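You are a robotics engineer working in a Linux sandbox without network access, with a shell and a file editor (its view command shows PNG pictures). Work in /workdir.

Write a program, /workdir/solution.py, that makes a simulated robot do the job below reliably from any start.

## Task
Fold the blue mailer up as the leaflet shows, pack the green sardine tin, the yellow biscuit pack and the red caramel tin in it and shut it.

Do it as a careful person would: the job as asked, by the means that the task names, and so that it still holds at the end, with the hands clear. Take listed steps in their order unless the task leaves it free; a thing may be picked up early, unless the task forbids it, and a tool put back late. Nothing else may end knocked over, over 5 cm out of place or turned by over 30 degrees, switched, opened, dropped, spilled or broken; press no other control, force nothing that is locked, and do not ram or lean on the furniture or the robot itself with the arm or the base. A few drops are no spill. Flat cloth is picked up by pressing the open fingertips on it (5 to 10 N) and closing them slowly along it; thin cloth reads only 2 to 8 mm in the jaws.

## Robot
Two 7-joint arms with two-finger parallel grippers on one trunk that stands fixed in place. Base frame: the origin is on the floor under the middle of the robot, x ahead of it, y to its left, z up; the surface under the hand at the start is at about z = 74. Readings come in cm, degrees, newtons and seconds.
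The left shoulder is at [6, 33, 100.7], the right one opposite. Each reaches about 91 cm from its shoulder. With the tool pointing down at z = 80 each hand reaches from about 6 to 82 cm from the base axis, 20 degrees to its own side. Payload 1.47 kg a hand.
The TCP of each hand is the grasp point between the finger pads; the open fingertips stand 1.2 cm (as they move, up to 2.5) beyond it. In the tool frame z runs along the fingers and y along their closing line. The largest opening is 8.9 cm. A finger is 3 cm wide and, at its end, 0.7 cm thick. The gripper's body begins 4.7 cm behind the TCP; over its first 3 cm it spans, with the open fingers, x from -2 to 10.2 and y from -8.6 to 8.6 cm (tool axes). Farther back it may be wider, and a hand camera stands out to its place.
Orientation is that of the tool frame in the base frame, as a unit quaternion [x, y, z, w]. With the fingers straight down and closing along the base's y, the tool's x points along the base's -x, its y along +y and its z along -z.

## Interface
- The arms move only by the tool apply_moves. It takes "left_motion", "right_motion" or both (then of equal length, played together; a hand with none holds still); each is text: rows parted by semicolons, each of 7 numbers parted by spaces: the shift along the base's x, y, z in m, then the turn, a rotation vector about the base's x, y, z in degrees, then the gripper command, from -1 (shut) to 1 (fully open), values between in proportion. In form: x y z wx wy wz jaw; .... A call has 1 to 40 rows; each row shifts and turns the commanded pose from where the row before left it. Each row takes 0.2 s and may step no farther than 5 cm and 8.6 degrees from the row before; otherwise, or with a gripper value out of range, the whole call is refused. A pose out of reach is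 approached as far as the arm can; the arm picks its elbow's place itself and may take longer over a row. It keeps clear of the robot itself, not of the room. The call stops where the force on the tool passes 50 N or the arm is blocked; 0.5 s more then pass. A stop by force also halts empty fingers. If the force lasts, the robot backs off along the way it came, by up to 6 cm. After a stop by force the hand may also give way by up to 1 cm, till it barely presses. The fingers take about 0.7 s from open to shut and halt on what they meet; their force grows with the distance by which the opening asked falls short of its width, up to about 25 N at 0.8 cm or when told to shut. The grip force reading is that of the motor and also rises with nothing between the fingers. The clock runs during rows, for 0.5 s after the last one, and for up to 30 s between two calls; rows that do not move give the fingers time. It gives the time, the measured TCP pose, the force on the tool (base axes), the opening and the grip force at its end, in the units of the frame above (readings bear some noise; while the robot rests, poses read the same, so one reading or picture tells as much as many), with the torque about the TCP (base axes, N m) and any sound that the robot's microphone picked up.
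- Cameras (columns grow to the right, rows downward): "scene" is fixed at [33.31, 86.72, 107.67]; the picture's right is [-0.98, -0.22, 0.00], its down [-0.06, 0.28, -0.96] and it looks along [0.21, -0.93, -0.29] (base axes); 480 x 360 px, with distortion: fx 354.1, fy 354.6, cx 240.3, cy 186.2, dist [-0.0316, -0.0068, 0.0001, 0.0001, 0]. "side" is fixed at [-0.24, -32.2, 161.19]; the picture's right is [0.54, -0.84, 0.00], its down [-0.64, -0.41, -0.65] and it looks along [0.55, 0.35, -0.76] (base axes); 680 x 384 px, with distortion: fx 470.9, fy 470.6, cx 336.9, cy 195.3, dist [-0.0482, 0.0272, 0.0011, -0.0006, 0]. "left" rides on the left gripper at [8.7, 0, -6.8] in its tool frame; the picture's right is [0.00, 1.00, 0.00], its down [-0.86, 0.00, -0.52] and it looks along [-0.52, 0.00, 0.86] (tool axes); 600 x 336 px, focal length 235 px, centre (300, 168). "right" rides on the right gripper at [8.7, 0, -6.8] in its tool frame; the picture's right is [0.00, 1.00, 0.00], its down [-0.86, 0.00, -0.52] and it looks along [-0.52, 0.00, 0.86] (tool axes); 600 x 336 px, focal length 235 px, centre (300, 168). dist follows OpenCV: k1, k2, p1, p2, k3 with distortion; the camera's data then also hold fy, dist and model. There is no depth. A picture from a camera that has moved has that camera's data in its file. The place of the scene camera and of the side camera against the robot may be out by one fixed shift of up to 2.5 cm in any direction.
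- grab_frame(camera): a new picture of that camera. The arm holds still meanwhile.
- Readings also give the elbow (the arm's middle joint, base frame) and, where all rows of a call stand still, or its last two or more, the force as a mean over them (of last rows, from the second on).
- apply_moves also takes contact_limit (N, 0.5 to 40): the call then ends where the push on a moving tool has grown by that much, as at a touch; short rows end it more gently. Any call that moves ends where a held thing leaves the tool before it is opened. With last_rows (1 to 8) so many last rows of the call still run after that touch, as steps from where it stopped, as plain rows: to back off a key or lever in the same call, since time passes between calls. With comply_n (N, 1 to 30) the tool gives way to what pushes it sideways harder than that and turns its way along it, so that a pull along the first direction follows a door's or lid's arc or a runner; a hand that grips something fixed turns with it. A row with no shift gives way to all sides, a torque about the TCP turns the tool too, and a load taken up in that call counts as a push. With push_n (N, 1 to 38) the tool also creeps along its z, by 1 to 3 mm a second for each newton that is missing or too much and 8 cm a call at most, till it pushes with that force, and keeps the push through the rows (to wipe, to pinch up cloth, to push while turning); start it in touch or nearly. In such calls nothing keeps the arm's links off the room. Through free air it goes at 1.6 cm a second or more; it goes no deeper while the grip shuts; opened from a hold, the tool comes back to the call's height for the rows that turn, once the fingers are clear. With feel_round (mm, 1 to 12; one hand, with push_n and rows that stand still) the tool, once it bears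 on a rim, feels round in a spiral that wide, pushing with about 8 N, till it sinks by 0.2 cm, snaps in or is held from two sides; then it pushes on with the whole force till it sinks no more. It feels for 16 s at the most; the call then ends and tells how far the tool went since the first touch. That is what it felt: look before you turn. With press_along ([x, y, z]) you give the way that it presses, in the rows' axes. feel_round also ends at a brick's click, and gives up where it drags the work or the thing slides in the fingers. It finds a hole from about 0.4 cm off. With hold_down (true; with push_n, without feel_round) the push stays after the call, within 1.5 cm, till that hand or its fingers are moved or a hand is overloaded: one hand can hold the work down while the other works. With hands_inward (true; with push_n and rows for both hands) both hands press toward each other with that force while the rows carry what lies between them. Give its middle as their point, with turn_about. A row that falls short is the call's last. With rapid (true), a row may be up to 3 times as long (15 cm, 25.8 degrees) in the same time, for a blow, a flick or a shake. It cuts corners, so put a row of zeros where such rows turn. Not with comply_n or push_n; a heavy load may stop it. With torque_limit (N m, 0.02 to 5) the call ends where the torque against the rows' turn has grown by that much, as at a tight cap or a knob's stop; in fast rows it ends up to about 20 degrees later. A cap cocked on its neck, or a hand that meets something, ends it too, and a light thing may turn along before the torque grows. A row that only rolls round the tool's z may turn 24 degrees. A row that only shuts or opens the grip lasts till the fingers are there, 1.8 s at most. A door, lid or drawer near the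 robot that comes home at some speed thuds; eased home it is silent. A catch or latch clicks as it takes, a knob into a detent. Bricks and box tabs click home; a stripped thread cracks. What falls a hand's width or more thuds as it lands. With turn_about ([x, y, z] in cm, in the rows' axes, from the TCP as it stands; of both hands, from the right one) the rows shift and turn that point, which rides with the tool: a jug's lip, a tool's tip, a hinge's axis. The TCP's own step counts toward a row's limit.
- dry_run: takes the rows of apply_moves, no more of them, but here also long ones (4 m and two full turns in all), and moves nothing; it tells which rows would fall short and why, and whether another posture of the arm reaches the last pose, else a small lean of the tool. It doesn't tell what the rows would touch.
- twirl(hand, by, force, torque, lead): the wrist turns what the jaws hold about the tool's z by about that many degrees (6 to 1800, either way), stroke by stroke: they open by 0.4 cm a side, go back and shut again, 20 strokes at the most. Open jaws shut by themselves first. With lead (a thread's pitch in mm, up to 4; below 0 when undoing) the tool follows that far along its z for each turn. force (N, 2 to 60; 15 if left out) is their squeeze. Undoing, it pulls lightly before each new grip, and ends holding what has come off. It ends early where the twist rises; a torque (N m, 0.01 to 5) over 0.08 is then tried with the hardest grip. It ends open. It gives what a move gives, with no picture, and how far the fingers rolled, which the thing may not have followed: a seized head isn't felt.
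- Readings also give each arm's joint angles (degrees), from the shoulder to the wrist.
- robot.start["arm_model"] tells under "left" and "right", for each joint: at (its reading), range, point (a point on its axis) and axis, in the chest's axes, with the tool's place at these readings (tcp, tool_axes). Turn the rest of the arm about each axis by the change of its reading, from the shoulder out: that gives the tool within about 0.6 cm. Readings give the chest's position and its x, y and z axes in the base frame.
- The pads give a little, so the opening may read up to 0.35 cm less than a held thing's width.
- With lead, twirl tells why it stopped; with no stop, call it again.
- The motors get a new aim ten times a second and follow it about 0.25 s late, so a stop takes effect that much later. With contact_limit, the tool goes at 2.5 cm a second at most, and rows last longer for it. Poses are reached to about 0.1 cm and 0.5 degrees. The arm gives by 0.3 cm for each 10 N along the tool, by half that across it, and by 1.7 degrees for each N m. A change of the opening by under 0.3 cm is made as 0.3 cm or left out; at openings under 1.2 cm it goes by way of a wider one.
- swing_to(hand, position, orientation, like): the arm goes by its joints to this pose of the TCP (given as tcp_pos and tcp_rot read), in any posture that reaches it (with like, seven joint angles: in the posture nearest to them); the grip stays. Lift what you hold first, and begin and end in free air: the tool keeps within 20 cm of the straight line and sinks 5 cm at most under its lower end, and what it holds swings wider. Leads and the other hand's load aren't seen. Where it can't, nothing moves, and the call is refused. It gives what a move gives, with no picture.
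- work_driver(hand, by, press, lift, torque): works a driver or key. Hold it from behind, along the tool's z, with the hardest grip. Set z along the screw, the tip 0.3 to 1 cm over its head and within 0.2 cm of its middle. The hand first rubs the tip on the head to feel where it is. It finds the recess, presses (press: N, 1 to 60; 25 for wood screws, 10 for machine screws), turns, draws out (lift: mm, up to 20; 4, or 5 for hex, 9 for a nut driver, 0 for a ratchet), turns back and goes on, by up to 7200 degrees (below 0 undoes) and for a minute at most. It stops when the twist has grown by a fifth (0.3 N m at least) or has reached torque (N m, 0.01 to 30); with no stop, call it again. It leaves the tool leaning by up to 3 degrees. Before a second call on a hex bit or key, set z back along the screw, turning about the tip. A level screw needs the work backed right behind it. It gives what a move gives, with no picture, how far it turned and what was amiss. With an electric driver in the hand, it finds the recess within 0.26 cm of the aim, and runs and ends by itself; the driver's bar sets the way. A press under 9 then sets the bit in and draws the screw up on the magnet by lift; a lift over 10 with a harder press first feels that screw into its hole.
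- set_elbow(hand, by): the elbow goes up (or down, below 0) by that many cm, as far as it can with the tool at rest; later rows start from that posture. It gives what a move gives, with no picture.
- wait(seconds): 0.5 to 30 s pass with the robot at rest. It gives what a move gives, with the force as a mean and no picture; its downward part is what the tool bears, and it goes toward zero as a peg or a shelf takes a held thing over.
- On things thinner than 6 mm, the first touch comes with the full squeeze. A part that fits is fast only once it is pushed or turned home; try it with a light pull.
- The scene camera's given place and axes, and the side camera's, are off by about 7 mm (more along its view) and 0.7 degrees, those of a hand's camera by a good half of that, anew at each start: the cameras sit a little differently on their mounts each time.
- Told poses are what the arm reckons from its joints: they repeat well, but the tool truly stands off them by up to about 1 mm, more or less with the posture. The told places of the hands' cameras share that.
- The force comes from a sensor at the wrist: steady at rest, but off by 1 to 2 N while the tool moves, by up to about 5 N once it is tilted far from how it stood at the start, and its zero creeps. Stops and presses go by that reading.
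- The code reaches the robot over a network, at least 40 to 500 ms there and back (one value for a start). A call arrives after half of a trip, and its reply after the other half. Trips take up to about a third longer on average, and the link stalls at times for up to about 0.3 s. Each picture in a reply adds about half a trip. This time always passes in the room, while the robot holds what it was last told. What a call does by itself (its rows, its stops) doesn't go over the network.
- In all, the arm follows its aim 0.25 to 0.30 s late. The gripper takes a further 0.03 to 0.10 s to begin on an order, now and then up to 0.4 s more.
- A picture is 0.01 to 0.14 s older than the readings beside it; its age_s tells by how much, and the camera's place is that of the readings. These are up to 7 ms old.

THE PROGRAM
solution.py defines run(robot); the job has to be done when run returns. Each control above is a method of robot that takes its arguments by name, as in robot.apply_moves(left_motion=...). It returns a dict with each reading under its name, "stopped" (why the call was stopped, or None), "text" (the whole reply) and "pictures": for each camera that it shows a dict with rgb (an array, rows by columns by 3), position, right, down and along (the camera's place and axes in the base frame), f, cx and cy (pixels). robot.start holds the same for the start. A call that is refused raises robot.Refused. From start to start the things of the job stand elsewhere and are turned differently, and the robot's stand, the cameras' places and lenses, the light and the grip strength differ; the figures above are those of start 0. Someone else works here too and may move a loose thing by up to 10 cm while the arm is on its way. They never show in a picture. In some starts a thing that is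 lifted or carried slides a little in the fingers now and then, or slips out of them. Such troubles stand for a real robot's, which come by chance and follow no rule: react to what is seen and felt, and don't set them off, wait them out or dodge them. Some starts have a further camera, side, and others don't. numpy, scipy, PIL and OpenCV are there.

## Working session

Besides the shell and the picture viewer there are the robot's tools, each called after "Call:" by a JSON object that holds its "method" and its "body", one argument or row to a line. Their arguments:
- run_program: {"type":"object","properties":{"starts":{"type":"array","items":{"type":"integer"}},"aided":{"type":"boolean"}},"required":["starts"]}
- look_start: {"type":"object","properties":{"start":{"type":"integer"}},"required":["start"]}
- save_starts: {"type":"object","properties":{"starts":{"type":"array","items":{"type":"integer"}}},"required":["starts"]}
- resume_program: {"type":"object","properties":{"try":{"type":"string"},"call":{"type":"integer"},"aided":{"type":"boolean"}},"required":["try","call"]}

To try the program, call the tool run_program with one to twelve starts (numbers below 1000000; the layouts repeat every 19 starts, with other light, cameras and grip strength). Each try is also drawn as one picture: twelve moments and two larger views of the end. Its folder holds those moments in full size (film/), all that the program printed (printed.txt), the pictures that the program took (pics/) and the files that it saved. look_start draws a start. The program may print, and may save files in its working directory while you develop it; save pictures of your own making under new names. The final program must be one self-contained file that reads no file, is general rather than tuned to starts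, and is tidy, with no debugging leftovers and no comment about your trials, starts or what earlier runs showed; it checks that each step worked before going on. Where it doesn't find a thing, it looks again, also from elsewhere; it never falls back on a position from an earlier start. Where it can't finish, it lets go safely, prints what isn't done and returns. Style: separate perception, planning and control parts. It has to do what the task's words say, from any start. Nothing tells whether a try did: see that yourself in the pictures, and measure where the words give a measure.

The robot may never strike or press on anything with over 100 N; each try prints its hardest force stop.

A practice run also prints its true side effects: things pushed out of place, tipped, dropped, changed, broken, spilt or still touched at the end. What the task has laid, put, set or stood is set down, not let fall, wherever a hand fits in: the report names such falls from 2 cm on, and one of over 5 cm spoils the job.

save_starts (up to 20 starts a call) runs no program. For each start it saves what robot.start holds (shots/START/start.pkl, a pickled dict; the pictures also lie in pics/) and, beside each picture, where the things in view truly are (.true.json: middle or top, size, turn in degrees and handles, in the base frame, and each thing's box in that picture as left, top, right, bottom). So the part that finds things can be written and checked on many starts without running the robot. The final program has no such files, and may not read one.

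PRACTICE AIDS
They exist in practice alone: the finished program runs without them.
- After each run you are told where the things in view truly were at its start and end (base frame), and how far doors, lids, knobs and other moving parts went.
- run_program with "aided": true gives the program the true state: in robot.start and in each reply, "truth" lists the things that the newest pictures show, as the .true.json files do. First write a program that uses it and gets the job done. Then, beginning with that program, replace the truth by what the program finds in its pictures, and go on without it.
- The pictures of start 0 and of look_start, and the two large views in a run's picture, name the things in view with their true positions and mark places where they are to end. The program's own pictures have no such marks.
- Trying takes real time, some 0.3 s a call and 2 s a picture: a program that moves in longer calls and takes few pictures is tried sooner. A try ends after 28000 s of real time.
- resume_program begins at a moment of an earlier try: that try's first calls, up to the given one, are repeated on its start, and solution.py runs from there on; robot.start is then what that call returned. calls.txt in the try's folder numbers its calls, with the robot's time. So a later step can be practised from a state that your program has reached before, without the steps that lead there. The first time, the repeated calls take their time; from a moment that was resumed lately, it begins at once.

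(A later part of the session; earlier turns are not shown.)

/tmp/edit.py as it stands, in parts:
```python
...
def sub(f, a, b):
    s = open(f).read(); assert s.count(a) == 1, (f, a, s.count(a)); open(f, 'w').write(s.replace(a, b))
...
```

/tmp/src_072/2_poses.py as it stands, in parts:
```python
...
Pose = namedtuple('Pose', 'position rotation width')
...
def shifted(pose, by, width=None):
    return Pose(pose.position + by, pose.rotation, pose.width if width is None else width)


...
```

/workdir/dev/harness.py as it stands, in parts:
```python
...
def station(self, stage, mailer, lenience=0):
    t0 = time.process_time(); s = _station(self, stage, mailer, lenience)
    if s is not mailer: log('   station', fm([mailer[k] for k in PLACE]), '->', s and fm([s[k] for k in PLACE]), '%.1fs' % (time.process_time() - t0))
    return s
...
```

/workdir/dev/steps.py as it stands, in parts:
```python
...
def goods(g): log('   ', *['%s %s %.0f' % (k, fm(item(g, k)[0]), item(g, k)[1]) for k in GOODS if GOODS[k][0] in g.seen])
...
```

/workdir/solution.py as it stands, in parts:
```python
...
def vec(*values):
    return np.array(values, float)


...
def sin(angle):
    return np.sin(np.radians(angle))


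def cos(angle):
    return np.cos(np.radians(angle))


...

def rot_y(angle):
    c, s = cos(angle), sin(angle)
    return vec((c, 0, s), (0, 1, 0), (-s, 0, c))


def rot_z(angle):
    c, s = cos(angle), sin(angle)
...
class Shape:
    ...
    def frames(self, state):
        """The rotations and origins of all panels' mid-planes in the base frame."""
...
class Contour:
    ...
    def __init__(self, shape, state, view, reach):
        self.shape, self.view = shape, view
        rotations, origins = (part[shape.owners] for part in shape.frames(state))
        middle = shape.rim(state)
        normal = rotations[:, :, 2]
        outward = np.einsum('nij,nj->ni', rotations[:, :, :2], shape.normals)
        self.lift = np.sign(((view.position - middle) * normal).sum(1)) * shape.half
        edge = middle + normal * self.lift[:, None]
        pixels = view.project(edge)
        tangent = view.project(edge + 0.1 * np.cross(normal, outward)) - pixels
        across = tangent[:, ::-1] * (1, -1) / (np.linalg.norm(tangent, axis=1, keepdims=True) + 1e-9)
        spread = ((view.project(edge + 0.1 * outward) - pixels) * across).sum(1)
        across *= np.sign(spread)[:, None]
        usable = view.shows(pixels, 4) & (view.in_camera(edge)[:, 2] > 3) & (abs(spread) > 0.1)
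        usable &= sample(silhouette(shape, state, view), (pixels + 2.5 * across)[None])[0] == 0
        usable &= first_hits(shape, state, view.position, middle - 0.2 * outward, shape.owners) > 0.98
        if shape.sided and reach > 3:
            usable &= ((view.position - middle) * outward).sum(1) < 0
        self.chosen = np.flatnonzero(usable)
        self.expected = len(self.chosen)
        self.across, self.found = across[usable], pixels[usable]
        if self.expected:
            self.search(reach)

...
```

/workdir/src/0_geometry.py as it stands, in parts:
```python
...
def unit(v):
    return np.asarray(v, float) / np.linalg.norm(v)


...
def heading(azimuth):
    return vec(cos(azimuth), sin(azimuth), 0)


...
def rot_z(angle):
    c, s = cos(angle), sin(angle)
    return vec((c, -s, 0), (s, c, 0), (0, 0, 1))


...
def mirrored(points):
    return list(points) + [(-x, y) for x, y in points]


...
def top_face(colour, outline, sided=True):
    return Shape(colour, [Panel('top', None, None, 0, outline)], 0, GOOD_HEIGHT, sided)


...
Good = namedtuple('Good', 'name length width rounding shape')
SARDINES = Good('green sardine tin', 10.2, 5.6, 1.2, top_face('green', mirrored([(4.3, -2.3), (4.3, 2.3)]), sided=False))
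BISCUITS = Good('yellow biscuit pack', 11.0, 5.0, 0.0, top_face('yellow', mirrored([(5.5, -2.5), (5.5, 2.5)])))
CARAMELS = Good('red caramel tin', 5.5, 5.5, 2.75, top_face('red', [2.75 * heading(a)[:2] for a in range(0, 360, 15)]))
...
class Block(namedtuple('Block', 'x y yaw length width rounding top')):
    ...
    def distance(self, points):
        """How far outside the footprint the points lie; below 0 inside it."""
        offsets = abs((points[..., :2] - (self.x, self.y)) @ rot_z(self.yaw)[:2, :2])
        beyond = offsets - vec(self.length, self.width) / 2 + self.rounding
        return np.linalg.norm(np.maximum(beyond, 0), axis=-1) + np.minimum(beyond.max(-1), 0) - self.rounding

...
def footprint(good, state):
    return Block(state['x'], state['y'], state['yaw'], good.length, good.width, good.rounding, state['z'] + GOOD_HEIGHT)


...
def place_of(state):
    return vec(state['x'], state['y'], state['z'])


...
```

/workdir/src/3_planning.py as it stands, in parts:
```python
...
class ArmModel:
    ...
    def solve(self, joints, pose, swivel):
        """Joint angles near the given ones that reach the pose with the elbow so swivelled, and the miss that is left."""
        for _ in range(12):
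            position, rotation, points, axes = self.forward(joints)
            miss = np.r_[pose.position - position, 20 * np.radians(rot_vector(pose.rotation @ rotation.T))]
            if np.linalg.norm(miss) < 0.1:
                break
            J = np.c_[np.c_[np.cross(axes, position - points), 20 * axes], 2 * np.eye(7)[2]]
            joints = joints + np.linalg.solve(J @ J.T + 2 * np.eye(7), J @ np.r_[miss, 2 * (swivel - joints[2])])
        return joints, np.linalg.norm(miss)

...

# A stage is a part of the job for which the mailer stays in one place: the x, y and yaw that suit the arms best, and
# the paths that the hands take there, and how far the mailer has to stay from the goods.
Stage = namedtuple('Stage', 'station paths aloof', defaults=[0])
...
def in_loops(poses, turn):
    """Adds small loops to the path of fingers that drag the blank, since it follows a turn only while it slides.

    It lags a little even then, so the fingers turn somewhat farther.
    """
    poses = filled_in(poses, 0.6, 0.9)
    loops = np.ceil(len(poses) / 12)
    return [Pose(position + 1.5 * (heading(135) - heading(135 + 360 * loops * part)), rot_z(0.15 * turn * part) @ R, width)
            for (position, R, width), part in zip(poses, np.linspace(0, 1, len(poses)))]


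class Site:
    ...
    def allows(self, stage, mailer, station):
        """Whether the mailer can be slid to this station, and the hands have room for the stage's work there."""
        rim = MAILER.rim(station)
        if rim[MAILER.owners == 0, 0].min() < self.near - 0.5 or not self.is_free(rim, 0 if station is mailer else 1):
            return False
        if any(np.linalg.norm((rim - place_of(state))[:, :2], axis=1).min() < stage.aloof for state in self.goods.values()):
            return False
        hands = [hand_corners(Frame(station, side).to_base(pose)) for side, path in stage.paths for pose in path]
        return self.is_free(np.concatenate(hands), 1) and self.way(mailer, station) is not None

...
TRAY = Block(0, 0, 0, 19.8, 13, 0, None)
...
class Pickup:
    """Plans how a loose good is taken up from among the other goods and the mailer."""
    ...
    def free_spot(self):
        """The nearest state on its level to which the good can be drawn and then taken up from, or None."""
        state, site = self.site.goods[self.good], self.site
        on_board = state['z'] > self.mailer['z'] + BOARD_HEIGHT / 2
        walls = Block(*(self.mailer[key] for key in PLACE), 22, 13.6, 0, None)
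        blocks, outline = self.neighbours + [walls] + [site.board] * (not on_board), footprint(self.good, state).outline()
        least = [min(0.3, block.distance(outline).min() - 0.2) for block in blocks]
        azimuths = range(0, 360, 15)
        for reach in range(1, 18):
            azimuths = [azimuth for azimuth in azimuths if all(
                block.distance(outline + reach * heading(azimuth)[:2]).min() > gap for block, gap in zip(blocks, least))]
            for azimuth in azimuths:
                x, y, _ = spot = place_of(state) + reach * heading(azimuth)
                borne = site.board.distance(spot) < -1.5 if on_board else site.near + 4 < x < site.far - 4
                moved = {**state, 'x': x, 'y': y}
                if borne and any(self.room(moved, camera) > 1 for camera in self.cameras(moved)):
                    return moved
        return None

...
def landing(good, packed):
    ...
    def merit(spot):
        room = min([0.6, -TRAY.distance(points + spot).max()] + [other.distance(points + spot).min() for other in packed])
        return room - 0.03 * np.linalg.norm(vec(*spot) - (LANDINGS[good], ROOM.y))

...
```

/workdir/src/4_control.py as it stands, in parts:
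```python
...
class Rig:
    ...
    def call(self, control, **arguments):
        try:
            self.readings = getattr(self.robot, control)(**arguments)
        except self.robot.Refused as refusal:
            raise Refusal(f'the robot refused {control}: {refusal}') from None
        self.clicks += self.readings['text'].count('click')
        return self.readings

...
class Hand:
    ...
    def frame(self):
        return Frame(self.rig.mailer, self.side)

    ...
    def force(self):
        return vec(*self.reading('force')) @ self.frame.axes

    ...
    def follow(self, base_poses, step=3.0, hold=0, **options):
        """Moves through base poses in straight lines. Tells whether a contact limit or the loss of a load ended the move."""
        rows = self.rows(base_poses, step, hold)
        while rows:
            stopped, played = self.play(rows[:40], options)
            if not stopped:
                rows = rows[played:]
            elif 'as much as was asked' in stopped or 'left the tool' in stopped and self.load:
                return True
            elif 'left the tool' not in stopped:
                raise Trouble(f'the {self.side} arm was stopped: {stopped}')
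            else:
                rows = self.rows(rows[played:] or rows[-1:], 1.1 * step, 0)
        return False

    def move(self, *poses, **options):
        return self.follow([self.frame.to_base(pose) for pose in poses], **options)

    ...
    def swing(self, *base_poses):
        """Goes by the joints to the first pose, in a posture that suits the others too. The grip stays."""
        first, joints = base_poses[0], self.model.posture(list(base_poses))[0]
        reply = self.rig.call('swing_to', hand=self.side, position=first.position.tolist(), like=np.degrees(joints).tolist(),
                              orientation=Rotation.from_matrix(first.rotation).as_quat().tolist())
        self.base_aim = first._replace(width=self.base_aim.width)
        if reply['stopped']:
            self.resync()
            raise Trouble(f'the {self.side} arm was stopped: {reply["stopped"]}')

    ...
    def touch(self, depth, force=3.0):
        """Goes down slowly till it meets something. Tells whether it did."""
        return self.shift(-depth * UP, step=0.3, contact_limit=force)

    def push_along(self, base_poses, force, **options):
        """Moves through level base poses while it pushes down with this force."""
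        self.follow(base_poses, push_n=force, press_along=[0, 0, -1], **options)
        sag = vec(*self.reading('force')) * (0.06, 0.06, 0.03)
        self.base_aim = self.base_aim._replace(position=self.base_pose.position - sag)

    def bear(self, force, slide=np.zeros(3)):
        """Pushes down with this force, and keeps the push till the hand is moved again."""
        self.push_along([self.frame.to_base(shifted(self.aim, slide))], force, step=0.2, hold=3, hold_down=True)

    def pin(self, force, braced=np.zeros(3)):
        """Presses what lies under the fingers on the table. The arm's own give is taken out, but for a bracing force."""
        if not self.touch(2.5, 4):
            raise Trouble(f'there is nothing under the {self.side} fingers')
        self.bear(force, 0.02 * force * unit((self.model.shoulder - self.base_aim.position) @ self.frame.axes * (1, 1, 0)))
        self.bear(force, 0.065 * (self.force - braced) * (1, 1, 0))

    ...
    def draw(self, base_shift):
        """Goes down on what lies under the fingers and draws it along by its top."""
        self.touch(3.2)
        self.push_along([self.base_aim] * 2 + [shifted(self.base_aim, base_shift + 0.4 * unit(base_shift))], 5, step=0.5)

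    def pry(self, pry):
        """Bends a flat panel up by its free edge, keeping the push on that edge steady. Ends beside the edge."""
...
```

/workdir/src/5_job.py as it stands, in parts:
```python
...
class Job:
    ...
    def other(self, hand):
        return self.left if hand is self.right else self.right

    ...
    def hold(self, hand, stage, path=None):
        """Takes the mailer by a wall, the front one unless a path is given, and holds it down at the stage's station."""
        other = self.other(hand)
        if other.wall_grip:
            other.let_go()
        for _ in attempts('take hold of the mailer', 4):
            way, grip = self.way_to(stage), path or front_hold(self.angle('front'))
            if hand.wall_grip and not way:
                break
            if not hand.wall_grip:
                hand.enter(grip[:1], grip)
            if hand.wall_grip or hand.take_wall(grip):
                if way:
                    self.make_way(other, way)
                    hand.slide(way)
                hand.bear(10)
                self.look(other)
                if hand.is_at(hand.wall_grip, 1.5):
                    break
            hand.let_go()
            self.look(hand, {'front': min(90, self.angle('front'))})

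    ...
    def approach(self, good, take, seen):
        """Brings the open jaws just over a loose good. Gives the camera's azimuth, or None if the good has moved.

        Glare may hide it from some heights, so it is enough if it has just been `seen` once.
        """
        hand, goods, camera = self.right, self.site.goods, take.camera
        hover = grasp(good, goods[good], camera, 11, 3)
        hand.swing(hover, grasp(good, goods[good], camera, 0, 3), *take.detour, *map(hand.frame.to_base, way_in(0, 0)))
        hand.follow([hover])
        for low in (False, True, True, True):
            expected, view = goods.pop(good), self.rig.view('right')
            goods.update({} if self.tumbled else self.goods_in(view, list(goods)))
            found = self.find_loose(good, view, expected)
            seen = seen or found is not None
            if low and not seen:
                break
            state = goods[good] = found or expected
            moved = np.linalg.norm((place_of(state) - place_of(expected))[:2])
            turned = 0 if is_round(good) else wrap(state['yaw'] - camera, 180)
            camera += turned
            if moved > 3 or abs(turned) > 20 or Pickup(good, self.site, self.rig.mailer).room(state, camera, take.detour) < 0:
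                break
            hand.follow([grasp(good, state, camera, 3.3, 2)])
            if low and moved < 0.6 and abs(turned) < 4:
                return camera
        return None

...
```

```bash
cd /workdir; cat dev/harness.py | head -120; cat S; cat V; awk 'length > 120 {print FILENAME": "FNR": "length}' src/*.py | head -50
```

```text
# ---- development harness ----
import pickle, time, traceback, sys
LOG = open('log.txt', 'w')
D = dict(n=0, seen={}, T={}, t0=time.time(), last={})
def log(*a): print(*a, file=LOG); LOG.flush()
def fm(v, n=1): return '(' + ','.join(('%.*f' % (n, x)).replace('0.', '.') if abs(x) < 1 else '%.*f' % (n, x) for x in v) + ')'
def note(r):
    D['seen'] = {t['name']: t for t in r.get('truth', [])}; D['T'].update(D['seen'])
def changes():
    st = true_state(D['seen']); out = []
    for k, v in SHORT.items():
        if k in st and abs(st[k] - D['last'].get(k, 0)) > 1.6: out.append('%s=%.0f' % (v, st[k])); D['last'][k] = st[k]
    m = D['seen'].get('blue mailer')
    if m:
        b = vec(*m['centre'], m['yaw'] / 4, m['tilt'] / 4)
        if abs(b - D.get('box', 0)).max() > .26: D['box'] = b; out.append('box%s y%.0f t%.0f' % (fm(m['centre']), m['yaw'], m['tilt']))
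    for g in GOODS:
        t = D['seen'].get(g.name)
        if t and 'rig' in D and 'x' in D['rig'].mailer:
            b = vec(*t['centre'], t['tilt'] / 8)
            if abs(b - D.get(g.name, b * 0)).max() > .3:
                if g.name in D:
                    f = Frame(D['rig'].mailer, 'right'); out.append('%s%s y%.0f t%.0f' % (g.name.split()[1][:3], fm((b[:3] - f.origin) @ f.axes), (t['yaw'] - D['rig'].mailer['yaw']) % 180, t['tilt']))
                D[g.name] = b
    return ' '.join(out)
def caller():
    f = sys._getframe(2)
    while f and not isinstance(f.f_locals.get('self'), Job): f = f.f_back
    return '%s:%d' % (f.f_code.co_name, f.f_lineno) if f else ''
_call = Rig.call
def call(self, control, **a):
    D['rig'] = self
    r = _call(self, control, **a)
    D['n'] += 1; note(r)
    side = a.get('hand') or next((s for s in SIDES if s + '_motion' in a), None)
    t = ''
    for s, h in self.hands.items() if 'x' in self.mailer else ():
        if s == side:
            t = ' %s:%s f%s' % (s[0], fm(tips_of(h.pose)), fm(h.force, 0)) + (' q%s' % np.round(h.reading('joint angles')).astype(int).tolist() if control == 'swing_to' else ' w%.2f' % h.pose.width if h.pose.width < 8.8 else '') + t
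        elif np.linalg.norm(h.force) > 3.5: t += ' %s:f%s' % (s[0], fm(h.force, 0))
    extra = [l.replace('the force on the tool changed by as much as was asked', 'TOUCH').split('; the commanded')[0].replace('out of reach, approached as far as the arm can', 'REACH') for l in r['text'].split('\n') if l and not any(l.startswith(k) for k in ('clock', 'left_', 'right_', 'chest', 'left joints', 'right joints', 'truth', 'stops so far'))]
    log('#%d %s%s | %s %s' % (D['n'], caller(), t.replace(', ', ','), changes(), '!! ' + ' / '.join(extra) if extra else ''))
    return r
Rig.call = call
def view(self, camera):
    r = self.robot.grab_frame(camera=camera); D['n'] += 1; note(r)
    c = r['pictures'][camera]; mount = self.hands[camera].mount if camera in self.hands else np.zeros(6)
    cv2.imwrite('p%03d_%s.png' % (D['n'], camera), c['rgb'][..., ::-1])
    pickle.dump(dict({k: v for k, v in c.items() if k != 'rgb'}, truth=dict(D['T']), fresh=list(D['seen']), mount=mount, mailer=dict(self.mailer), by=caller(), hands={s: tuple(h.base_pose) for s, h in self.hands.items()}), open('p%03d_%s.pkl' % (D['n'], camera), 'wb'))
    ch = changes()
    if ch: log('#%d pic | %s' % (D['n'], ch))
    return View(c, mount)
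Rig.view = view
_track = track_mailer
def track_mailer(views, state, doubts):
    t0 = time.process_time(); fit = _track(views, state, doubts); tr = true_state(D['seen']); t = ''
    pickle.dump((state, doubts, len(views), fit.state), open('t%03d.pkl' % D['n'], 'wb'))
    if 'x' in tr:
        d = (place_of(fit.state) - place_of(tr)) @ rot_z(tr['yaw'])
        t = 'err%s %.1f ' % (fm(d[:2], 2), wrap(fit.state['yaw'] - tr['yaw'])) + ' '.join('%s %.0f/%.0f' % (SHORT[k], fit.state[k], tr[k]) for k in SHORT if k in tr and (k in doubts or abs(fit.state[k] - tr[k]) > 5))
    log('   fit#%d %s share %.2f n%d %s (%.1fs)' % (D['n'], caller(), fit.share, fit.support, t, time.process_time() - t0))
    return fit
_find = find_good
def find_good(good, view, height, expected=None):
    st = _find(good, view, height, expected); t = D['seen'].get(good.name)
    if st or t: log('   good#%d %s %s' % (D['n'], good.name.split()[1][:3], 'MISS' if not st else 'untrue' if not t else 'err%s %.0f' % (fm((place_of(st) + UP - t['centre']) @ rot_z(D['rig'].mailer['yaw']), 2), 0 if good is CARAMELS else wrap(st['yaw'] - t['yaw'], 180))))
    return st
_outline = find_outline
def find_outline(good, view, height, taken):
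    st = _outline(good, view, height, taken); r = st and relative(st, D['rig'].mailer)
    log('   outline#%d' % D['n'], r and fm([r['x'], r['y'], r['yaw'] % 180])); return st
class Resumed:
    def __init__(s, robot, start): s.__dict__.update(robot=robot, start={**start, **robot.start})
    def __getattr__(s, k): return getattr(s.robot, k)
def checkpoint(job, name):
    rig = job.rig
    if __import__('os').path.exists('ck_%s.pkl' % name): name += '_again'
    data = {k: v for k, v in vars(job).items() if not isinstance(v, (Rig, Hand, Site)) and k not in ('packed', 'carried', 'tumbled')}
    site = job.site and (job.site.near, job.site.far, tuple(job.site.board), {g.name: v for g, v in job.site.goods.items()})
    pickle.dump(dict(job=plain(data), packed={g.name: tuple(b) for g, b in job.packed.items()}, site=site, mailer=rig.mailer, hands={s: (h.mount, tuple(h.base_aim), h.wall_grip and tuple(h.wall_grip)) for s, h in rig.hands.items()}, start={k: rig.robot.start[k] for k in ('arm_model', 'chest position')}, n=D['n']), open('ck_%s.pkl' % name, 'wb'))
    log('==== %s at #%d t=%.0f real=%.0f' % (name, D['n'], rig.readings['clock'], time.time() - D['t0']))
def plain(data): return {k: ('T', type(v).__name__, tuple(v)) if hasattr(v, '_fields') else v for k, v in data.items()}
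_refine = refine
def refine(shape, state, views, spreads, calibrate=False):
    fit = _refine(shape, state, views, spreads, calibrate)
    if calibrate:
        tr = true_state(D['T']); log('   cal share %.2f n%d mount %s %s' % (fit.share, fit.support, fm(fit.mount, 2), fm(place_of(fit.state) - place_of(tr), 2) if 'x' in tr else ''))
    return fit
_station = Site.station
def station(self, stage, mailer, lenience=0):
    t0 = time.process_time(); s = _station(self, stage, mailer, lenience)
    if s is not mailer: log('   station', fm([mailer[k] for k in PLACE]), '->', s and fm([s[k] for k in PLACE]), '%.1fs' % (time.process_time() - t0))
    return s
Site.station = station
class Enough(Exception): pass
_run, _init, _steps, _clear = run, Job.__init__, Job.steps, Job.clear_hands
def init(job, robot):
    ck = pickle.load(open(RESUME[0] + '/ck_%s.pkl' % RESUME[1], 'rb')) if RESUME else None
    _init(job, Resumed(robot, ck['start']) if ck else robot); D['job'] = job
    if ck:
        job.rig.mailer = ck['mailer']; D['n'] = ck['n']
        if ck['site']:
            job.site = S = Site.__new__(Site); S.models = {s: h.model for s, h in job.rig.hands.items()}; S.near, S.far = ck['site'][:2]; S.board = Block(*ck['site'][2]); job.packed = {g: Block(*ck['packed'][g.name]) for g in GOODS if g.name in ck.get('packed', ())}; S.goods = {g: ck['site'][3][g.name] for g in GOODS if g.name in ck['site'][3]}
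        for s, h in job.rig.hands.items(): c = ck['hands'][s]; h.mount, h.base_aim, h.wall_grip = c[0], Pose(*c[1]), Pose(*c[2]) if len(c) > 2 and c[2] else None
def steps(job):
    def wrapped(step):
        def go():
            checkpoint(job, step.__name__)
            if step.__name__ == UNTIL: raise Enough()
            step()
        go.__name__ = step.__name__
        return go
    S = _steps(job); names = [s.__name__ for s in S]
    return [wrapped(s) for s in S[names.index(RESUME[1]) if RESUME else 0:]]
def clear_hands(job):
    log('TROUBLE', sys.exc_info()[1])
    for c in ('scene', 'left', 'right'): job.rig.view(c)
    _clear(job)
Job.__init__, Job.steps, Job.clear_hands = init, steps, clear_hands
#!/bin/bash
# S run : one-paragraph summary of each start of a run
for r in /workdir/runs/$1_*; do echo "$(basename $r): $(grep -E '^====' $r/log.txt | sed -E 's/==== ([a-z]+)_?([a-z]*)[a-z_]* at #([0-9]+) t=([0-9]+).*/\1\2:\3/' | sed 's/prepare/p/; s/fold/f/; s/lock/l/; s/place/pl/; s/pack/k/' | tr '\n' ' ') $(grep '==== end' $r/log.txt | grep -o 't=.*')"; grep -B1 -E "TROUBLE|Error" $r/log.txt | cut -c1-170 | grep -v '^--' | head -${2:-4}; done
#!/bin/bash
# V run from to [width]: log lines between two call numbers
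f=/workdir/runs/$1/log.txt
awk -v a=$2 -v b=$3 '{ if (match($0,/#[0-9]+/)) n=substr($0,RSTART+1,RLENGTH-1)+0; if (n>=a && n<=b) print }' $f | sed -E 's/  */ /g; s/stopped in row ([0-9]+) \((right|left) hand\): /r\1 /; s/the held thing left the tool/LEFT/; s/accept:[0-9]* share //; s/^(#[0-9]+) ([a-z_]{1,6})[a-z_]*:([0-9]+)/\1 \2/; s/ \| *$//; s/-0,/0,/g; s/-0\)/0)/g' | cut -c1-${4:-150}
src/0_geometry.py: 160: 121
src/3_planning.py: 49: 122
src/3_planning.py: 175: 123
src/3_planning.py: 215: 124
src/3_planning.py: 328: 122
src/3_planning.py: 333: 121
src/3_planning.py: 356: 122
src/4_control.py: 108: 125
src/4_control.py: 146: 125
src/4_control.py: 208: 121
src/4_control.py: 211: 123
src/4_control.py: 232: 121
src/5_job.py: 161: 121
src/5_job.py: 393: 126
```

```bash
cd /workdir; cat dev/edit.py; cp -r src /tmp/src_076; python3 - <<'EOF'
exec(open('/workdir/dev/edit.py').read())
sub(G,"""SARDINES = Good('green sardine tin', 10.2, 5.6, 1.2, top_face('green', mirrored([(4.3, -2.3), (4.3, 2.3)]), sided=False))""",
"""SARDINES = Good('green sardine tin', 10.2, 5.6, 1.2,
                top_face('green', mirrored([(4.3, -2.3), (4.3, 2.3)]), sided=False))""")
sub(N,'''"""Joint angles near the given ones that reach the pose with the elbow so swivelled, and the miss that is left."""''',
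'''"""Joint angles near the given ones that reach the pose with the elbow so swivelled, and the miss left."""''')
sub(N,"""    return [Pose(position + 1.5 * (heading(135) - heading(135 + 360 * loops * part)), rot_z(0.15 * turn * part) @ R, width)
            for (position, R, width), part in zip(poses, np.linspace(0, 1, len(poses)))]""",
"""    return [Pose(at + 1.5 * (heading(135) - heading(135 + 360 * loops * part)), rot_z(0.15 * turn * part) @ R, width)
            for (at, R, width), part in zip(poses, np.linspace(0, 1, len(poses)))]""")
sub(N,"""        if any(np.linalg.norm((rim - place_of(state))[:, :2], axis=1).min() < stage.aloof for state in self.goods.values()):
            return False""",
"""        if any(np.hypot(*(rim - place_of(state)).T[:2]).min() < stage.aloof for state in self.goods.values()):
            return False""")
sub(N,"""        blocks, outline = self.neighbours + [walls] + [site.board] * (not on_board), footprint(self.good, state).outline()
""","""        blocks = self.neighbours + [walls] + [site.board] * (not on_board)
        outline = footprint(self.good, state).outline()
""")
sub(N,"""            azimuths = [azimuth for azimuth in azimuths if all(
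                block.distance(outline + reach * heading(azimuth)[:2]).min() > gap for block, gap in zip(blocks, least))]""",
"""            azimuths = [azimuth for azimuth in azimuths
                        if all(block.distance(outline + reach * heading(azimuth)[:2]).min() > gap
                               for block, gap in zip(blocks, least))]""")
sub(N,"""        room = min([0.6, -TRAY.distance(points + spot).max()] + [other.distance(points + spot).min() for other in packed])
""","""        beside = [other.distance(points + spot).min() for other in packed]
        room = min(0.6, -TRAY.distance(points + spot).max(), *beside)
""")
sub(C,'''"""Moves through base poses in straight lines. Tells whether a contact limit or the loss of a load ended the move."""''',
'''"""Moves through base poses in straight lines. Tells whether a touch or the loss of a load ended the move."""''')
sub(C,"""        reply = self.rig.call('swing_to', hand=self.side, position=first.position.tolist(), like=np.degrees(joints).tolist(),
                              orientation=Rotation.from_matrix(first.rotation).as_quat().tolist())""",
"""        reply = self.rig.call('swing_to', hand=self.side, position=first.position.tolist(),
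                              orientation=Rotation.from_matrix(first.rotation).as_quat().tolist(),
                              like=np.degrees(joints).tolist())""")
sub(C,'''"""Presses what lies under the fingers on the table. The arm's own give is taken out, but for a bracing force."""''',
'''"""Presses what lies under the fingers on the table. The arm's give is taken out, but for a bracing force."""''')
sub(C,"""        self.bear(force, 0.02 * force * unit((self.model.shoulder - self.base_aim.position) @ self.frame.axes * (1, 1, 0)))
""","""        to_shoulder = (self.model.shoulder - self.base_aim.position) @ self.frame.axes
        self.bear(force, 0.02 * force * unit(to_shoulder * (1, 1, 0)))
""")
sub(C,"""        self.touch(3.2)
        self.push_along([self.base_aim] * 2 + [shifted(self.base_aim, base_shift + 0.4 * unit(base_shift))], 5, step=0.5)
""","""        self.touch(3.2)
        end = shifted(self.base_aim, base_shift + 0.4 * unit(base_shift))
        self.push_along([self.base_aim] * 2 + [end], 5, step=0.5)
""")
sub(J,'''"""Takes the mailer by a wall, the front one unless a path is given, and holds it down at the stage's station."""''',
'''"""Takes the mailer by the front wall, or as `path` has it, and holds it down at the stage's station."""''')
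sub(J,"""            if moved > 3 or abs(turned) > 20 or Pickup(good, self.site, self.rig.mailer).room(state, camera, take.detour) < 0:
""","""            room = Pickup(good, self.site, self.rig.mailer).room(state, camera, take.detour)
            if moved > 3 or abs(turned) > 20 or room < 0:
""")
sub(N,"""# A stage is a part of the job for which the mailer stays in one place: the x, y and yaw that suit the arms best, and
# the paths that the hands take there, and how far the mailer has to stay from the goods.""",
"""# A stage is a part of the job for which the mailer stays in one place: the x, y and yaw that suit the arms best, the
# paths that the hands take there, and how far the mailer has to stay from the goods.""")
EOF
awk 'length > 120 {print FILENAME": "FNR": "length}' src/*.py
for f in src/*.py; do tail -c 60 $f | od -c | tail -3; done
cat src/*.py > /tmp/final.py; python3 - <<'EOF'
import ast,re,collections
s=open('/tmp/final.py').read()
t=ast.parse(s)
names=collections.Counter(re.findall(r'[A-Za-z_][A-Za-z_0-9]*',s))
for n in ast.walk(t):
    if isinstance(n,(ast.FunctionDef,ast.ClassDef)) and names[n.name]<2: print('unused',n.name)
    if isinstance(n,ast.Name) and isinstance(n.ctx,ast.Store) and names[n.id]<2: print('unused var',n.id)
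    if isinstance(n,ast.alias) and names[n.asname or n.name]<2: print('unused import',n.name)
for f in ast.walk(t):
    if isinstance(f,ast.FunctionDef):
        st={n.id for n in ast.walk(f) if isinstance(n,ast.Name) and isinstance(n.ctx,ast.Store)}|{a.arg for a in f.args.args}
        ld={n.id for n in ast.walk(f) if isinstance(n,ast.Name) and isinstance(n.ctx,ast.Load)}
        u=st-ld-{'_','self'}
        if u: print(f.name,u)
EOF
grep -n -B3 '^# =====' /tmp/final.py | head -80
```

```text
import re
def sub(f, a, b):
    s = open(f).read(); assert s.count(a) == 1, (f, a, s.count(a)); open(f, 'w').write(s.replace(a, b))
def cut(f, a, b, new):
    """replace from the start of a up to (not including) b; b None = end"""
    s = open(f).read(); assert s.count(a) == 1, (f, a, s.count(a)); i = s.index(a); j = len(s) if b is None else s.index(b, i)
    open(f, 'w').write(s[:i] + new + s[j:])
G, P, O, N, C, J = ['/workdir/src/' + n for n in ('0_geometry.py', '1_perception.py', '2_poses.py', '3_planning.py', '4_control.py', '5_job.py')]
0000040   +       m   a   i   l   e   r   [   '   y   a   w   '   ]   ,
0000060       t   o   p   =   t   o   p   )  \n  \n  \n
0000074
0000040   i   t   .   m   a   x   (   )       >       0   .   1   5    
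0000060   e   l   s   e       N   o   n   e  \n  \n  \n
0000074
0000040   o   r   n   e   r   s   )       @       p   o   s   e   .   r
0000060   o   t   a   t   i   o   n   .   T  \n  \n  \n
0000074
0000040       1   .   5   )   ,       d   o   w   n   w   a   r   d   (
0000060   2   7   0   ,       l   e   a   n   )   )  \n
0000074
0000040   e   p   =   1   .   5   )  \n                                
0000060   s   e   l   f   .   p   a   r   k   (   )  \n
0000074
0000040   '   ,       '       '   )       f   o   r       s   t   e   p
0000060       i   n       t   o   _   d   o   )   )  \n
0000074
unused rot_y
unused run
__init__ {'origins'}
17-from scipy.signal import fftconvolve
18-from scipy.spatial.transform import Rotation
19-
20:# ======================================================================================================================
21-# Geometry
22:# ======================================================================================================================
--
205-    return block._replace(x=x, y=y, yaw=block.yaw + mailer['yaw'], top=top)
206-
207-
208:# ======================================================================================================================
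209-# Perception
210:# ======================================================================================================================
--
556-    return xs[3 + merit.argmax()] if merit.max() > 0.15 else None
557-
558-
559:# ======================================================================================================================
560-# Planning: hand poses. They are given for the right hand in the mailer's frame; the left hand takes their mirror image.
561:# ======================================================================================================================
--
847-    return pose.position + vec(*corners) @ pose.rotation.T
848-
849-
850:# ======================================================================================================================
851-# Planning: the arms' reach, and where the mailer should stand
852:# ======================================================================================================================
--
1094-        return best
1095-
1096-
1097:# ======================================================================================================================
1098-# Planning: packing. The right hand does it.
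1099:# ======================================================================================================================
--
1229-    x = np.clip(block.x, -6.8, 6.8)
1230-    lean = np.interp(x, (-6.8, -5.4, 5.4, 6.8), (15, 0, 0, -15))
1231-    return fingers_at((x, np.clip(block.y, -4.5, 4), block.top + 1.5), downward(270, lean))
1232:# ======================================================================================================================
1233-# Control
1234:# ======================================================================================================================
--
1501-            self.shift(-8 * self.aim.rotation[:, 2], step=1.5)
1502-        self.rise(24, step=1.5)
1503-        self.park()
1504:# ======================================================================================================================
1505-# The job
1506:# ======================================================================================================================
```

```bash
cd /workdir; printf '\n\n' >> src/3_planning.py; printf '\n\n' >> src/4_control.py; grep -n 'rot_y' dev/*.py | head; python3 - <<'EOF'
exec(open('/workdir/dev/edit.py').read())
sub(G,"""def rot_y(angle):
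    c, s = cos(angle), sin(angle)
    return vec((c, 0, s), (0, 1, 0), (-s, 0, c))


""","")
sub(P,"""        rotations, origins = (part[shape.owners] for part in shape.frames(state))
""","""        rotations = shape.frames(state)[0][shape.owners]
""")
EOF
cat src/*.py > solution.py; python3 -c "
import importlib.util,sys
s=importlib.util.spec_from_file_location('s','/workdir/solution.py'); m=importlib.util.module_from_spec(s); s.loader.exec_module(m); print(m.run)"; rm -rf __pycache__
```

```text
<function run at 0x7f18a2ed0ae0>
```

```bash
cd /workdir; ./B none; tail -5 solution.py
```

```text
    try: _run(robot); checkpoint(D['job'], 'end')
    except Enough: pass
    except Exception: log(traceback.format_exc()[-1500:]); print(traceback.format_exc()[-500:])
UNTIL = 'none'
RESUME = None
```

Call:
{"method": "run_program", "body": {
  "starts": [39,40,41,42,43,44,45,46,47,48],
  "aided": true
}}

```text
start 39: the program ran to its end; ended at 968 s after 426 calls; force stops 0; side effects: none; picture: runs/077_start39/film.png
truly, at the start (base frame, cm): blue mailer middle [34.1, 29.2, 74.1], turned -95.0 degrees; green sardine tin middle [55.8, -9.6, 76.0], turned 99.0 degrees; blue mailer inside top [34.5, 29.1, 74.3], turned -95.0 degrees; yellow biscuit pack middle [46.4, -11.1, 76.0], turned 99.0 degrees; red caramel tin middle [37.2, -12.5, 76.0], turned 99.0 degrees; blue mailer left back ear middle [45.5, 41.8, 74.1], turned to 0.0 degrees (shut 90.0, open 0.0); blue mailer back wall middle [44.5, 28.3, 74.1], turned to 0.0 degrees (shut 90.0, open 0.0); blue mailer left outer wall middle [35.4, 43.7, 74.1], turned to 0.0 degrees (shut 90.0, open 0.0); goods board middle [45.9, -11.1, 74.5], turned 99.0 degrees; blue mailer left wall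 top middle [35.7, 47.8, 74.1], turned to 0.0 degrees (shut 90.0, open 0.0); blue mailer left lid wing middle [55.8, 39.9, 74.2], turned to 0.0 degrees (shut 90.0, open 0.0); blue mailer lid middle [54.7, 27.4, 74.1], turned to 0.0 degrees (shut 90.0, open 0.0); blue mailer left inner wall middle [36.1, 51.8, 74.1], turned to 0.0 degrees (shut 90.0, open 0.0); blue mailer left front ear middle [25.0, 43.5, 74.1], turned to 0.0 degrees (shut 90.0, open 0.0); blue mailer front wall middle [23.8, 30.0, 74.1], turned to -0.0 degrees (shut 90.0, open 0.0); blue mailer right back ear middle [43.2, 14.8, 74.1], turned to 0.0 degrees (shut 90.0, open 0.0)
truly, at the end (base frame, cm): blue mailer middle [45.2, 19.2, 74.1], turned -96.0 degrees; green sardine tin middle [45.1, 13.9, 75.3], turned -5.0 degrees; blue mailer inside top [45.6, 19.2, 74.3], turned -96.0 degrees; yellow biscuit pack middle [45.9, 25.2, 75.3], turned 172.0 degrees; red caramel tin middle [45.9, 19.3, 75.3], turned 94.0 degrees; goods board middle [45.9, -11.1, 74.5], turned 99.0 degrees; blue mailer right wall top middle [44.2, 8.8, 81.7], turned to 79.4 degrees (shut 90.0, open 0.0); blue mailer left wall top middle [46.3, 29.7, 81.7], turned to 79.2 degrees (shut 90.0, open 0.0); blue mailer left front ear middle [42.6, 30.1, 77.8], turned to 89.6 degrees (shut 90.0, open 0.0); blue mailer right outer wall middle [44.1, 8.5, 77.9], turned to 89.7 degrees (shut 90.0, open 0.0); blue mailer left outer wall middle [46.3, 30.0, 77.9], turned to 89.7 degrees (shut 90.0, open 0.0); blue mailer right front ear middle [40.5, 9.2, 77.8], turned to 89.6 degrees (shut 90.0, open 0.0); blue mailer right inner wall middle [44.2, 9.2, 78.1], turned to 99.9 degrees (shut 90.0, open 0.0); blue mailer right lid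 wing middle [44.3, 9.7, 78.6], turned to 91.6 degrees (shut 90.0, open 0.0); blue mailer left inner wall middle [46.2, 29.3, 78.1], turned to 100.2 degrees (shut 90.0, open 0.0); blue mailer right back ear middle [47.7, 8.4, 77.7], turned to 89.6 degrees (shut 90.0, open 0.0)
truly, parts that move: blue mailer left back ear turns from 90 (shut) to 0 (open) degrees: 0 at the start, -5.1 to 150.3 on the way, 89.6 at the end; blue mailer back wall turns from 90 (shut) to 0 (open) degrees: 0 at the start, 0 to 91 on the way, 91 at the end; blue mailer left outer wall turns from 90 (shut) to 0 (open) degrees: 0 at the start, 0 to 90.4 on the way, 89.7 at the end; blue mailer left wall top turns from 90 (shut) to 0 (open) degrees: 0 at the start, 0 to 80.5 on the way, 79.2 at the end; blue mailer left lid wing turns from 90 (shut) to 0 (open) degrees: 0 at the start, -1.1 to 166.5 on the way, 93.8 at the end; blue mailer lid turns from 90 (shut) to 0 (open) degrees: 0 at the start, -9.4 to 90.6 on the way, 90.5 at the end; blue mailer left inner wall turns from 90 (shut) to 0 (open) degrees: 0 at the start, 0 to 137.1 on the way, 100.2 at the end; blue mailer left front ear turns from 90 (shut) to 0 (open) degrees: 0 at the start, -3.9 to 150.3 on the way, 89.6 at the end
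The mailer is folded, packed and shut.

start 40: the program ran to its end; ended at 977 s after 444 calls; force stops 0; side effects: none; picture: runs/077_start40/film.png
truly, at the start (base frame, cm): blue mailer middle [37.1, 21.6, 74.1], turned -106.0 degrees; green sardine tin middle [31.3, -25.6, 76.0], turned -79.0 degrees; blue mailer inside top [37.5, 21.5, 74.3], turned -106.0 degrees; yellow biscuit pack middle [40.6, -23.7, 76.0], turned -79.0 degrees; red caramel tin middle [49.7, -21.9, 76.0], turned -79.0 degrees; blue mailer back wall middle [47.1, 18.7, 74.1], turned to -0.0 degrees (shut 90.0, open 0.0); goods board middle [41.1, -23.6, 74.5], turned -79.0 degrees; blue mailer left back ear middle [50.8, 31.7, 74.1], turned to 0.0 degrees (shut 90.0, open 0.0); blue mailer lid middle [56.9, 15.8, 74.1], turned to 0.0 degrees (shut 90.0, open 0.0); blue mailer left lid wing middle [60.5, 27.8, 74.1], turned to 0.0 degrees (shut 90.0, open 0.0); blue mailer left outer wall middle [41.2, 35.7, 74.1], turned to 0.0 degrees (shut 90.0, open 0.0); blue mailer left wall top middle [42.4, 39.6, 74.1], turned to 0.0 degrees (shut 90.0, open 0.0); blue mailer right back ear middle [43.1, 5.8, 74.1], turned to 0.0 degrees (shut 90.0, open 0.0); blue mailer right lid wing middle [53.4, 3.8, 74.1], turned to 0.0 degrees (shut 90.0, open 0.0); blue mailer tuck flap middle [66.4, 13.0, 74.1], turned to -0.0 degrees (shut 90.0, open 0.0); blue mailer left inner wall middle [43.5, 43.4, 74.1], turned to 0.0 degrees (shut 90.0, open 0.0)
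truly, at the end (base frame, cm): blue mailer middle [47.0, 19.2, 74.1], turned -96.0 degrees; green sardine tin middle [47.0, 13.8, 75.3], turned -6.0 degrees; blue mailer inside top [47.4, 19.2, 74.3], turned -96.0 degrees; yellow biscuit pack middle [47.8, 24.9, 75.3], turned -8.0 degrees; red caramel tin middle [47.3, 19.3, 75.3], turned -65.0 degrees; goods board middle [41.1, -23.6, 74.5], turned -79.0 degrees; blue mailer right wall top middle [46.0, 8.8, 81.7], turned to 87.6 degrees (shut 90.0, open 0.0); blue mailer left wall top middle [48.1, 29.7, 81.7], turned to 79.0 degrees (shut 90.0, open 0.0); blue mailer left front ear middle [44.4, 30.1, 77.8], turned to 89.6 degrees (shut 90.0, open 0.0); blue mailer right outer wall middle [46.0, 8.4, 77.9], turned to 89.6 degrees (shut 90.0, open 0.0); blue mailer right front ear middle [42.3, 9.2, 77.8], turned to 89.6 degrees (shut 90.0, open 0.0); blue mailer left outer wall middle [48.1, 30.0, 77.9], turned to 89.7 degrees (shut 90.0, open 0.0); blue mailer right inner wall middle [46.0, 9.2, 78.0], turned to 91.8 degrees (shut 90.0, open 0.0); blue mailer right lid wing middle [46.1, 9.6, 78.7], turned to 90.6 degrees (shut 90.0, open 0.0); blue mailer left inner wall middle [48.0, 29.3, 78.1], turned to 100.4 degrees (shut 90.0, open 0.0); blue mailer left lid wing middle [48.0, 28.8, 78.7], turned to 91.5 degrees (shut 90.0, open 0.0)
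truly, parts that move: blue mailer back wall turns from 90 (shut) to 0 (open) degrees: -0 at the start, -0 to 91 on the way, 91 at the end; blue mailer left back ear turns from 90 (shut) to 0 (open) degrees: 0 at the start, -5.4 to 149.2 on the way, 89.6 at the end; blue mailer lid turns from 90 (shut) to 0 (open) degrees: 0 at the start, -8.9 to 90.4 on the way, 90.3 at the end; blue mailer left lid wing turns from 90 (shut) to 0 (open) degrees: 0 at the start, -1.1 to 163.1 on the way, 91.5 at the end; blue mailer left outer wall turns from 90 (shut) to 0 (open) degrees: 0 at the start, 0 to 90.4 on the way, 89.7 at the end; blue mailer left wall top turns from 90 (shut) to 0 (open) degrees: 0 at the start, -0.3 to 80.2 on the way, 79 at the end; blue mailer right back ear turns from 90 (shut) to 0 (open) degrees: 0 at the start, -5.4 to 145.7 on the way, 89.6 at the end; blue mailer right lid wing turns from 90 (shut) to 0 (open) degrees: 0 at the start, -13.7 to 161.7 on the way, 90.6 at the end
The mailer is folded, packed and shut.

start 41: the program ran to its end; ended at 1385 s after 528 calls; force stops 0; side effects: none; picture: runs/077_start41/film.png
truly, at the start (base frame, cm): blue mailer middle [45.6, 15.3, 74.1], turned -42.0 degrees; green sardine tin middle [61.6, -33.7, 76.0], turned 64.0 degrees; blue mailer inside top [45.9, 15.5, 74.3], turned -42.0 degrees; yellow biscuit pack middle [53.1, -29.6, 76.0], turned 64.0 degrees; red caramel tin middle [44.7, -25.5, 76.0], turned 64.0 degrees; blue mailer front wall middle [38.7, 7.5, 74.1], turned to 0.0 degrees (shut 90.0, open 0.0); blue mailer right outer wall middle [56.5, 5.5, 74.1], turned to 0.0 degrees (shut 90.0, open 0.0); blue mailer right front ear middle [48.8, -1.4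, 74.1], turned to -0.0 degrees (shut 90.0, open 0.0); blue mailer back wall middle [52.6, 23.0, 74.1], turned to -0.0 degrees (shut 90.0, open 0.0); blue mailer left outer wall middle [34.7, 25.0, 74.1], turned to -0.0 degrees (shut 90.0, open 0.0); blue mailer left front ear middle [28.7, 16.6, 74.1], turned to -0.0 degrees (shut 90.0, open 0.0); blue mailer right wall top middle [59.5, 2.8, 74.1], turned to 0.0 degrees (shut 90.0, open 0.0); blue mailer right back ear middle [62.5, 13.9, 74.1], turned to 0.0 degrees (shut 90.0, open 0.0); blue mailer left back ear middle [42.4, 31.9, 74.1], turned to 0.0 degrees (shut 90.0, open 0.0); blue mailer left wall top middle [31.7, 27.7, 74.1], turned to 0.0 degrees (shut 90.0, open 0.0); blue mailer right inner wall middle [62.5, 0.1, 74.1], turned to 0.0 degrees (shut 90.0, open 0.0)
truly, at the end (base frame, cm): blue mailer middle [47.2, 19.1, 74.1], turned -96.0 degrees; green sardine tin middle [47.4, 13.9, 75.3], turned 166.0 degrees; blue mailer inside top [47.6, 19.0, 74.3], turned -96.0 degrees; yellow biscuit pack middle [47.8, 24.8, 75.3], turned 173.0 degrees; red caramel tin middle [47.9, 19.5, 75.3], turned 80.0 degrees; goods board middle [52.6, -29.3, 74.5], turned 64.0 degrees; blue mailer right wall top middle [46.1, 8.6, 81.7], turned to 88.7 degrees (shut 90.0, open 0.0); blue mailer left wall top middle [48.3, 29.5, 81.7], turned to 79.0 degrees (shut 90.0, open 0.0); blue mailer left front ear middle [44.6, 29.9, 77.8], turned to 89.6 degrees (shut 90.0, open 0.0); blue mailer right outer wall middle [46.1, 8.3, 77.9], turned to 89.6 degrees (shut 90.0, open 0.0); blue mailer right front ear middle [42.5, 9.0, 77.8], turned to 89.6 degrees (shut 90.0, open 0.0); blue mailer left outer wall middle [48.3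, 29.9, 77.9], turned to 89.7 degrees (shut 90.0, open 0.0); blue mailer right inner wall middle [46.2, 9.0, 78.0], turned to 90.8 degrees (shut 90.0, open 0.0); blue mailer right lid wing middle [46.2, 9.6, 78.7], turned to 92.9 degrees (shut 90.0, open 0.0); blue mailer left inner wall middle [48.2, 29.2, 78.1], turned to 100.4 degrees (shut 90.0, open 0.0); blue mailer right back ear middle [49.7, 8.2, 77.7], turned to 89.6 degrees (shut 90.0, open 0.0)
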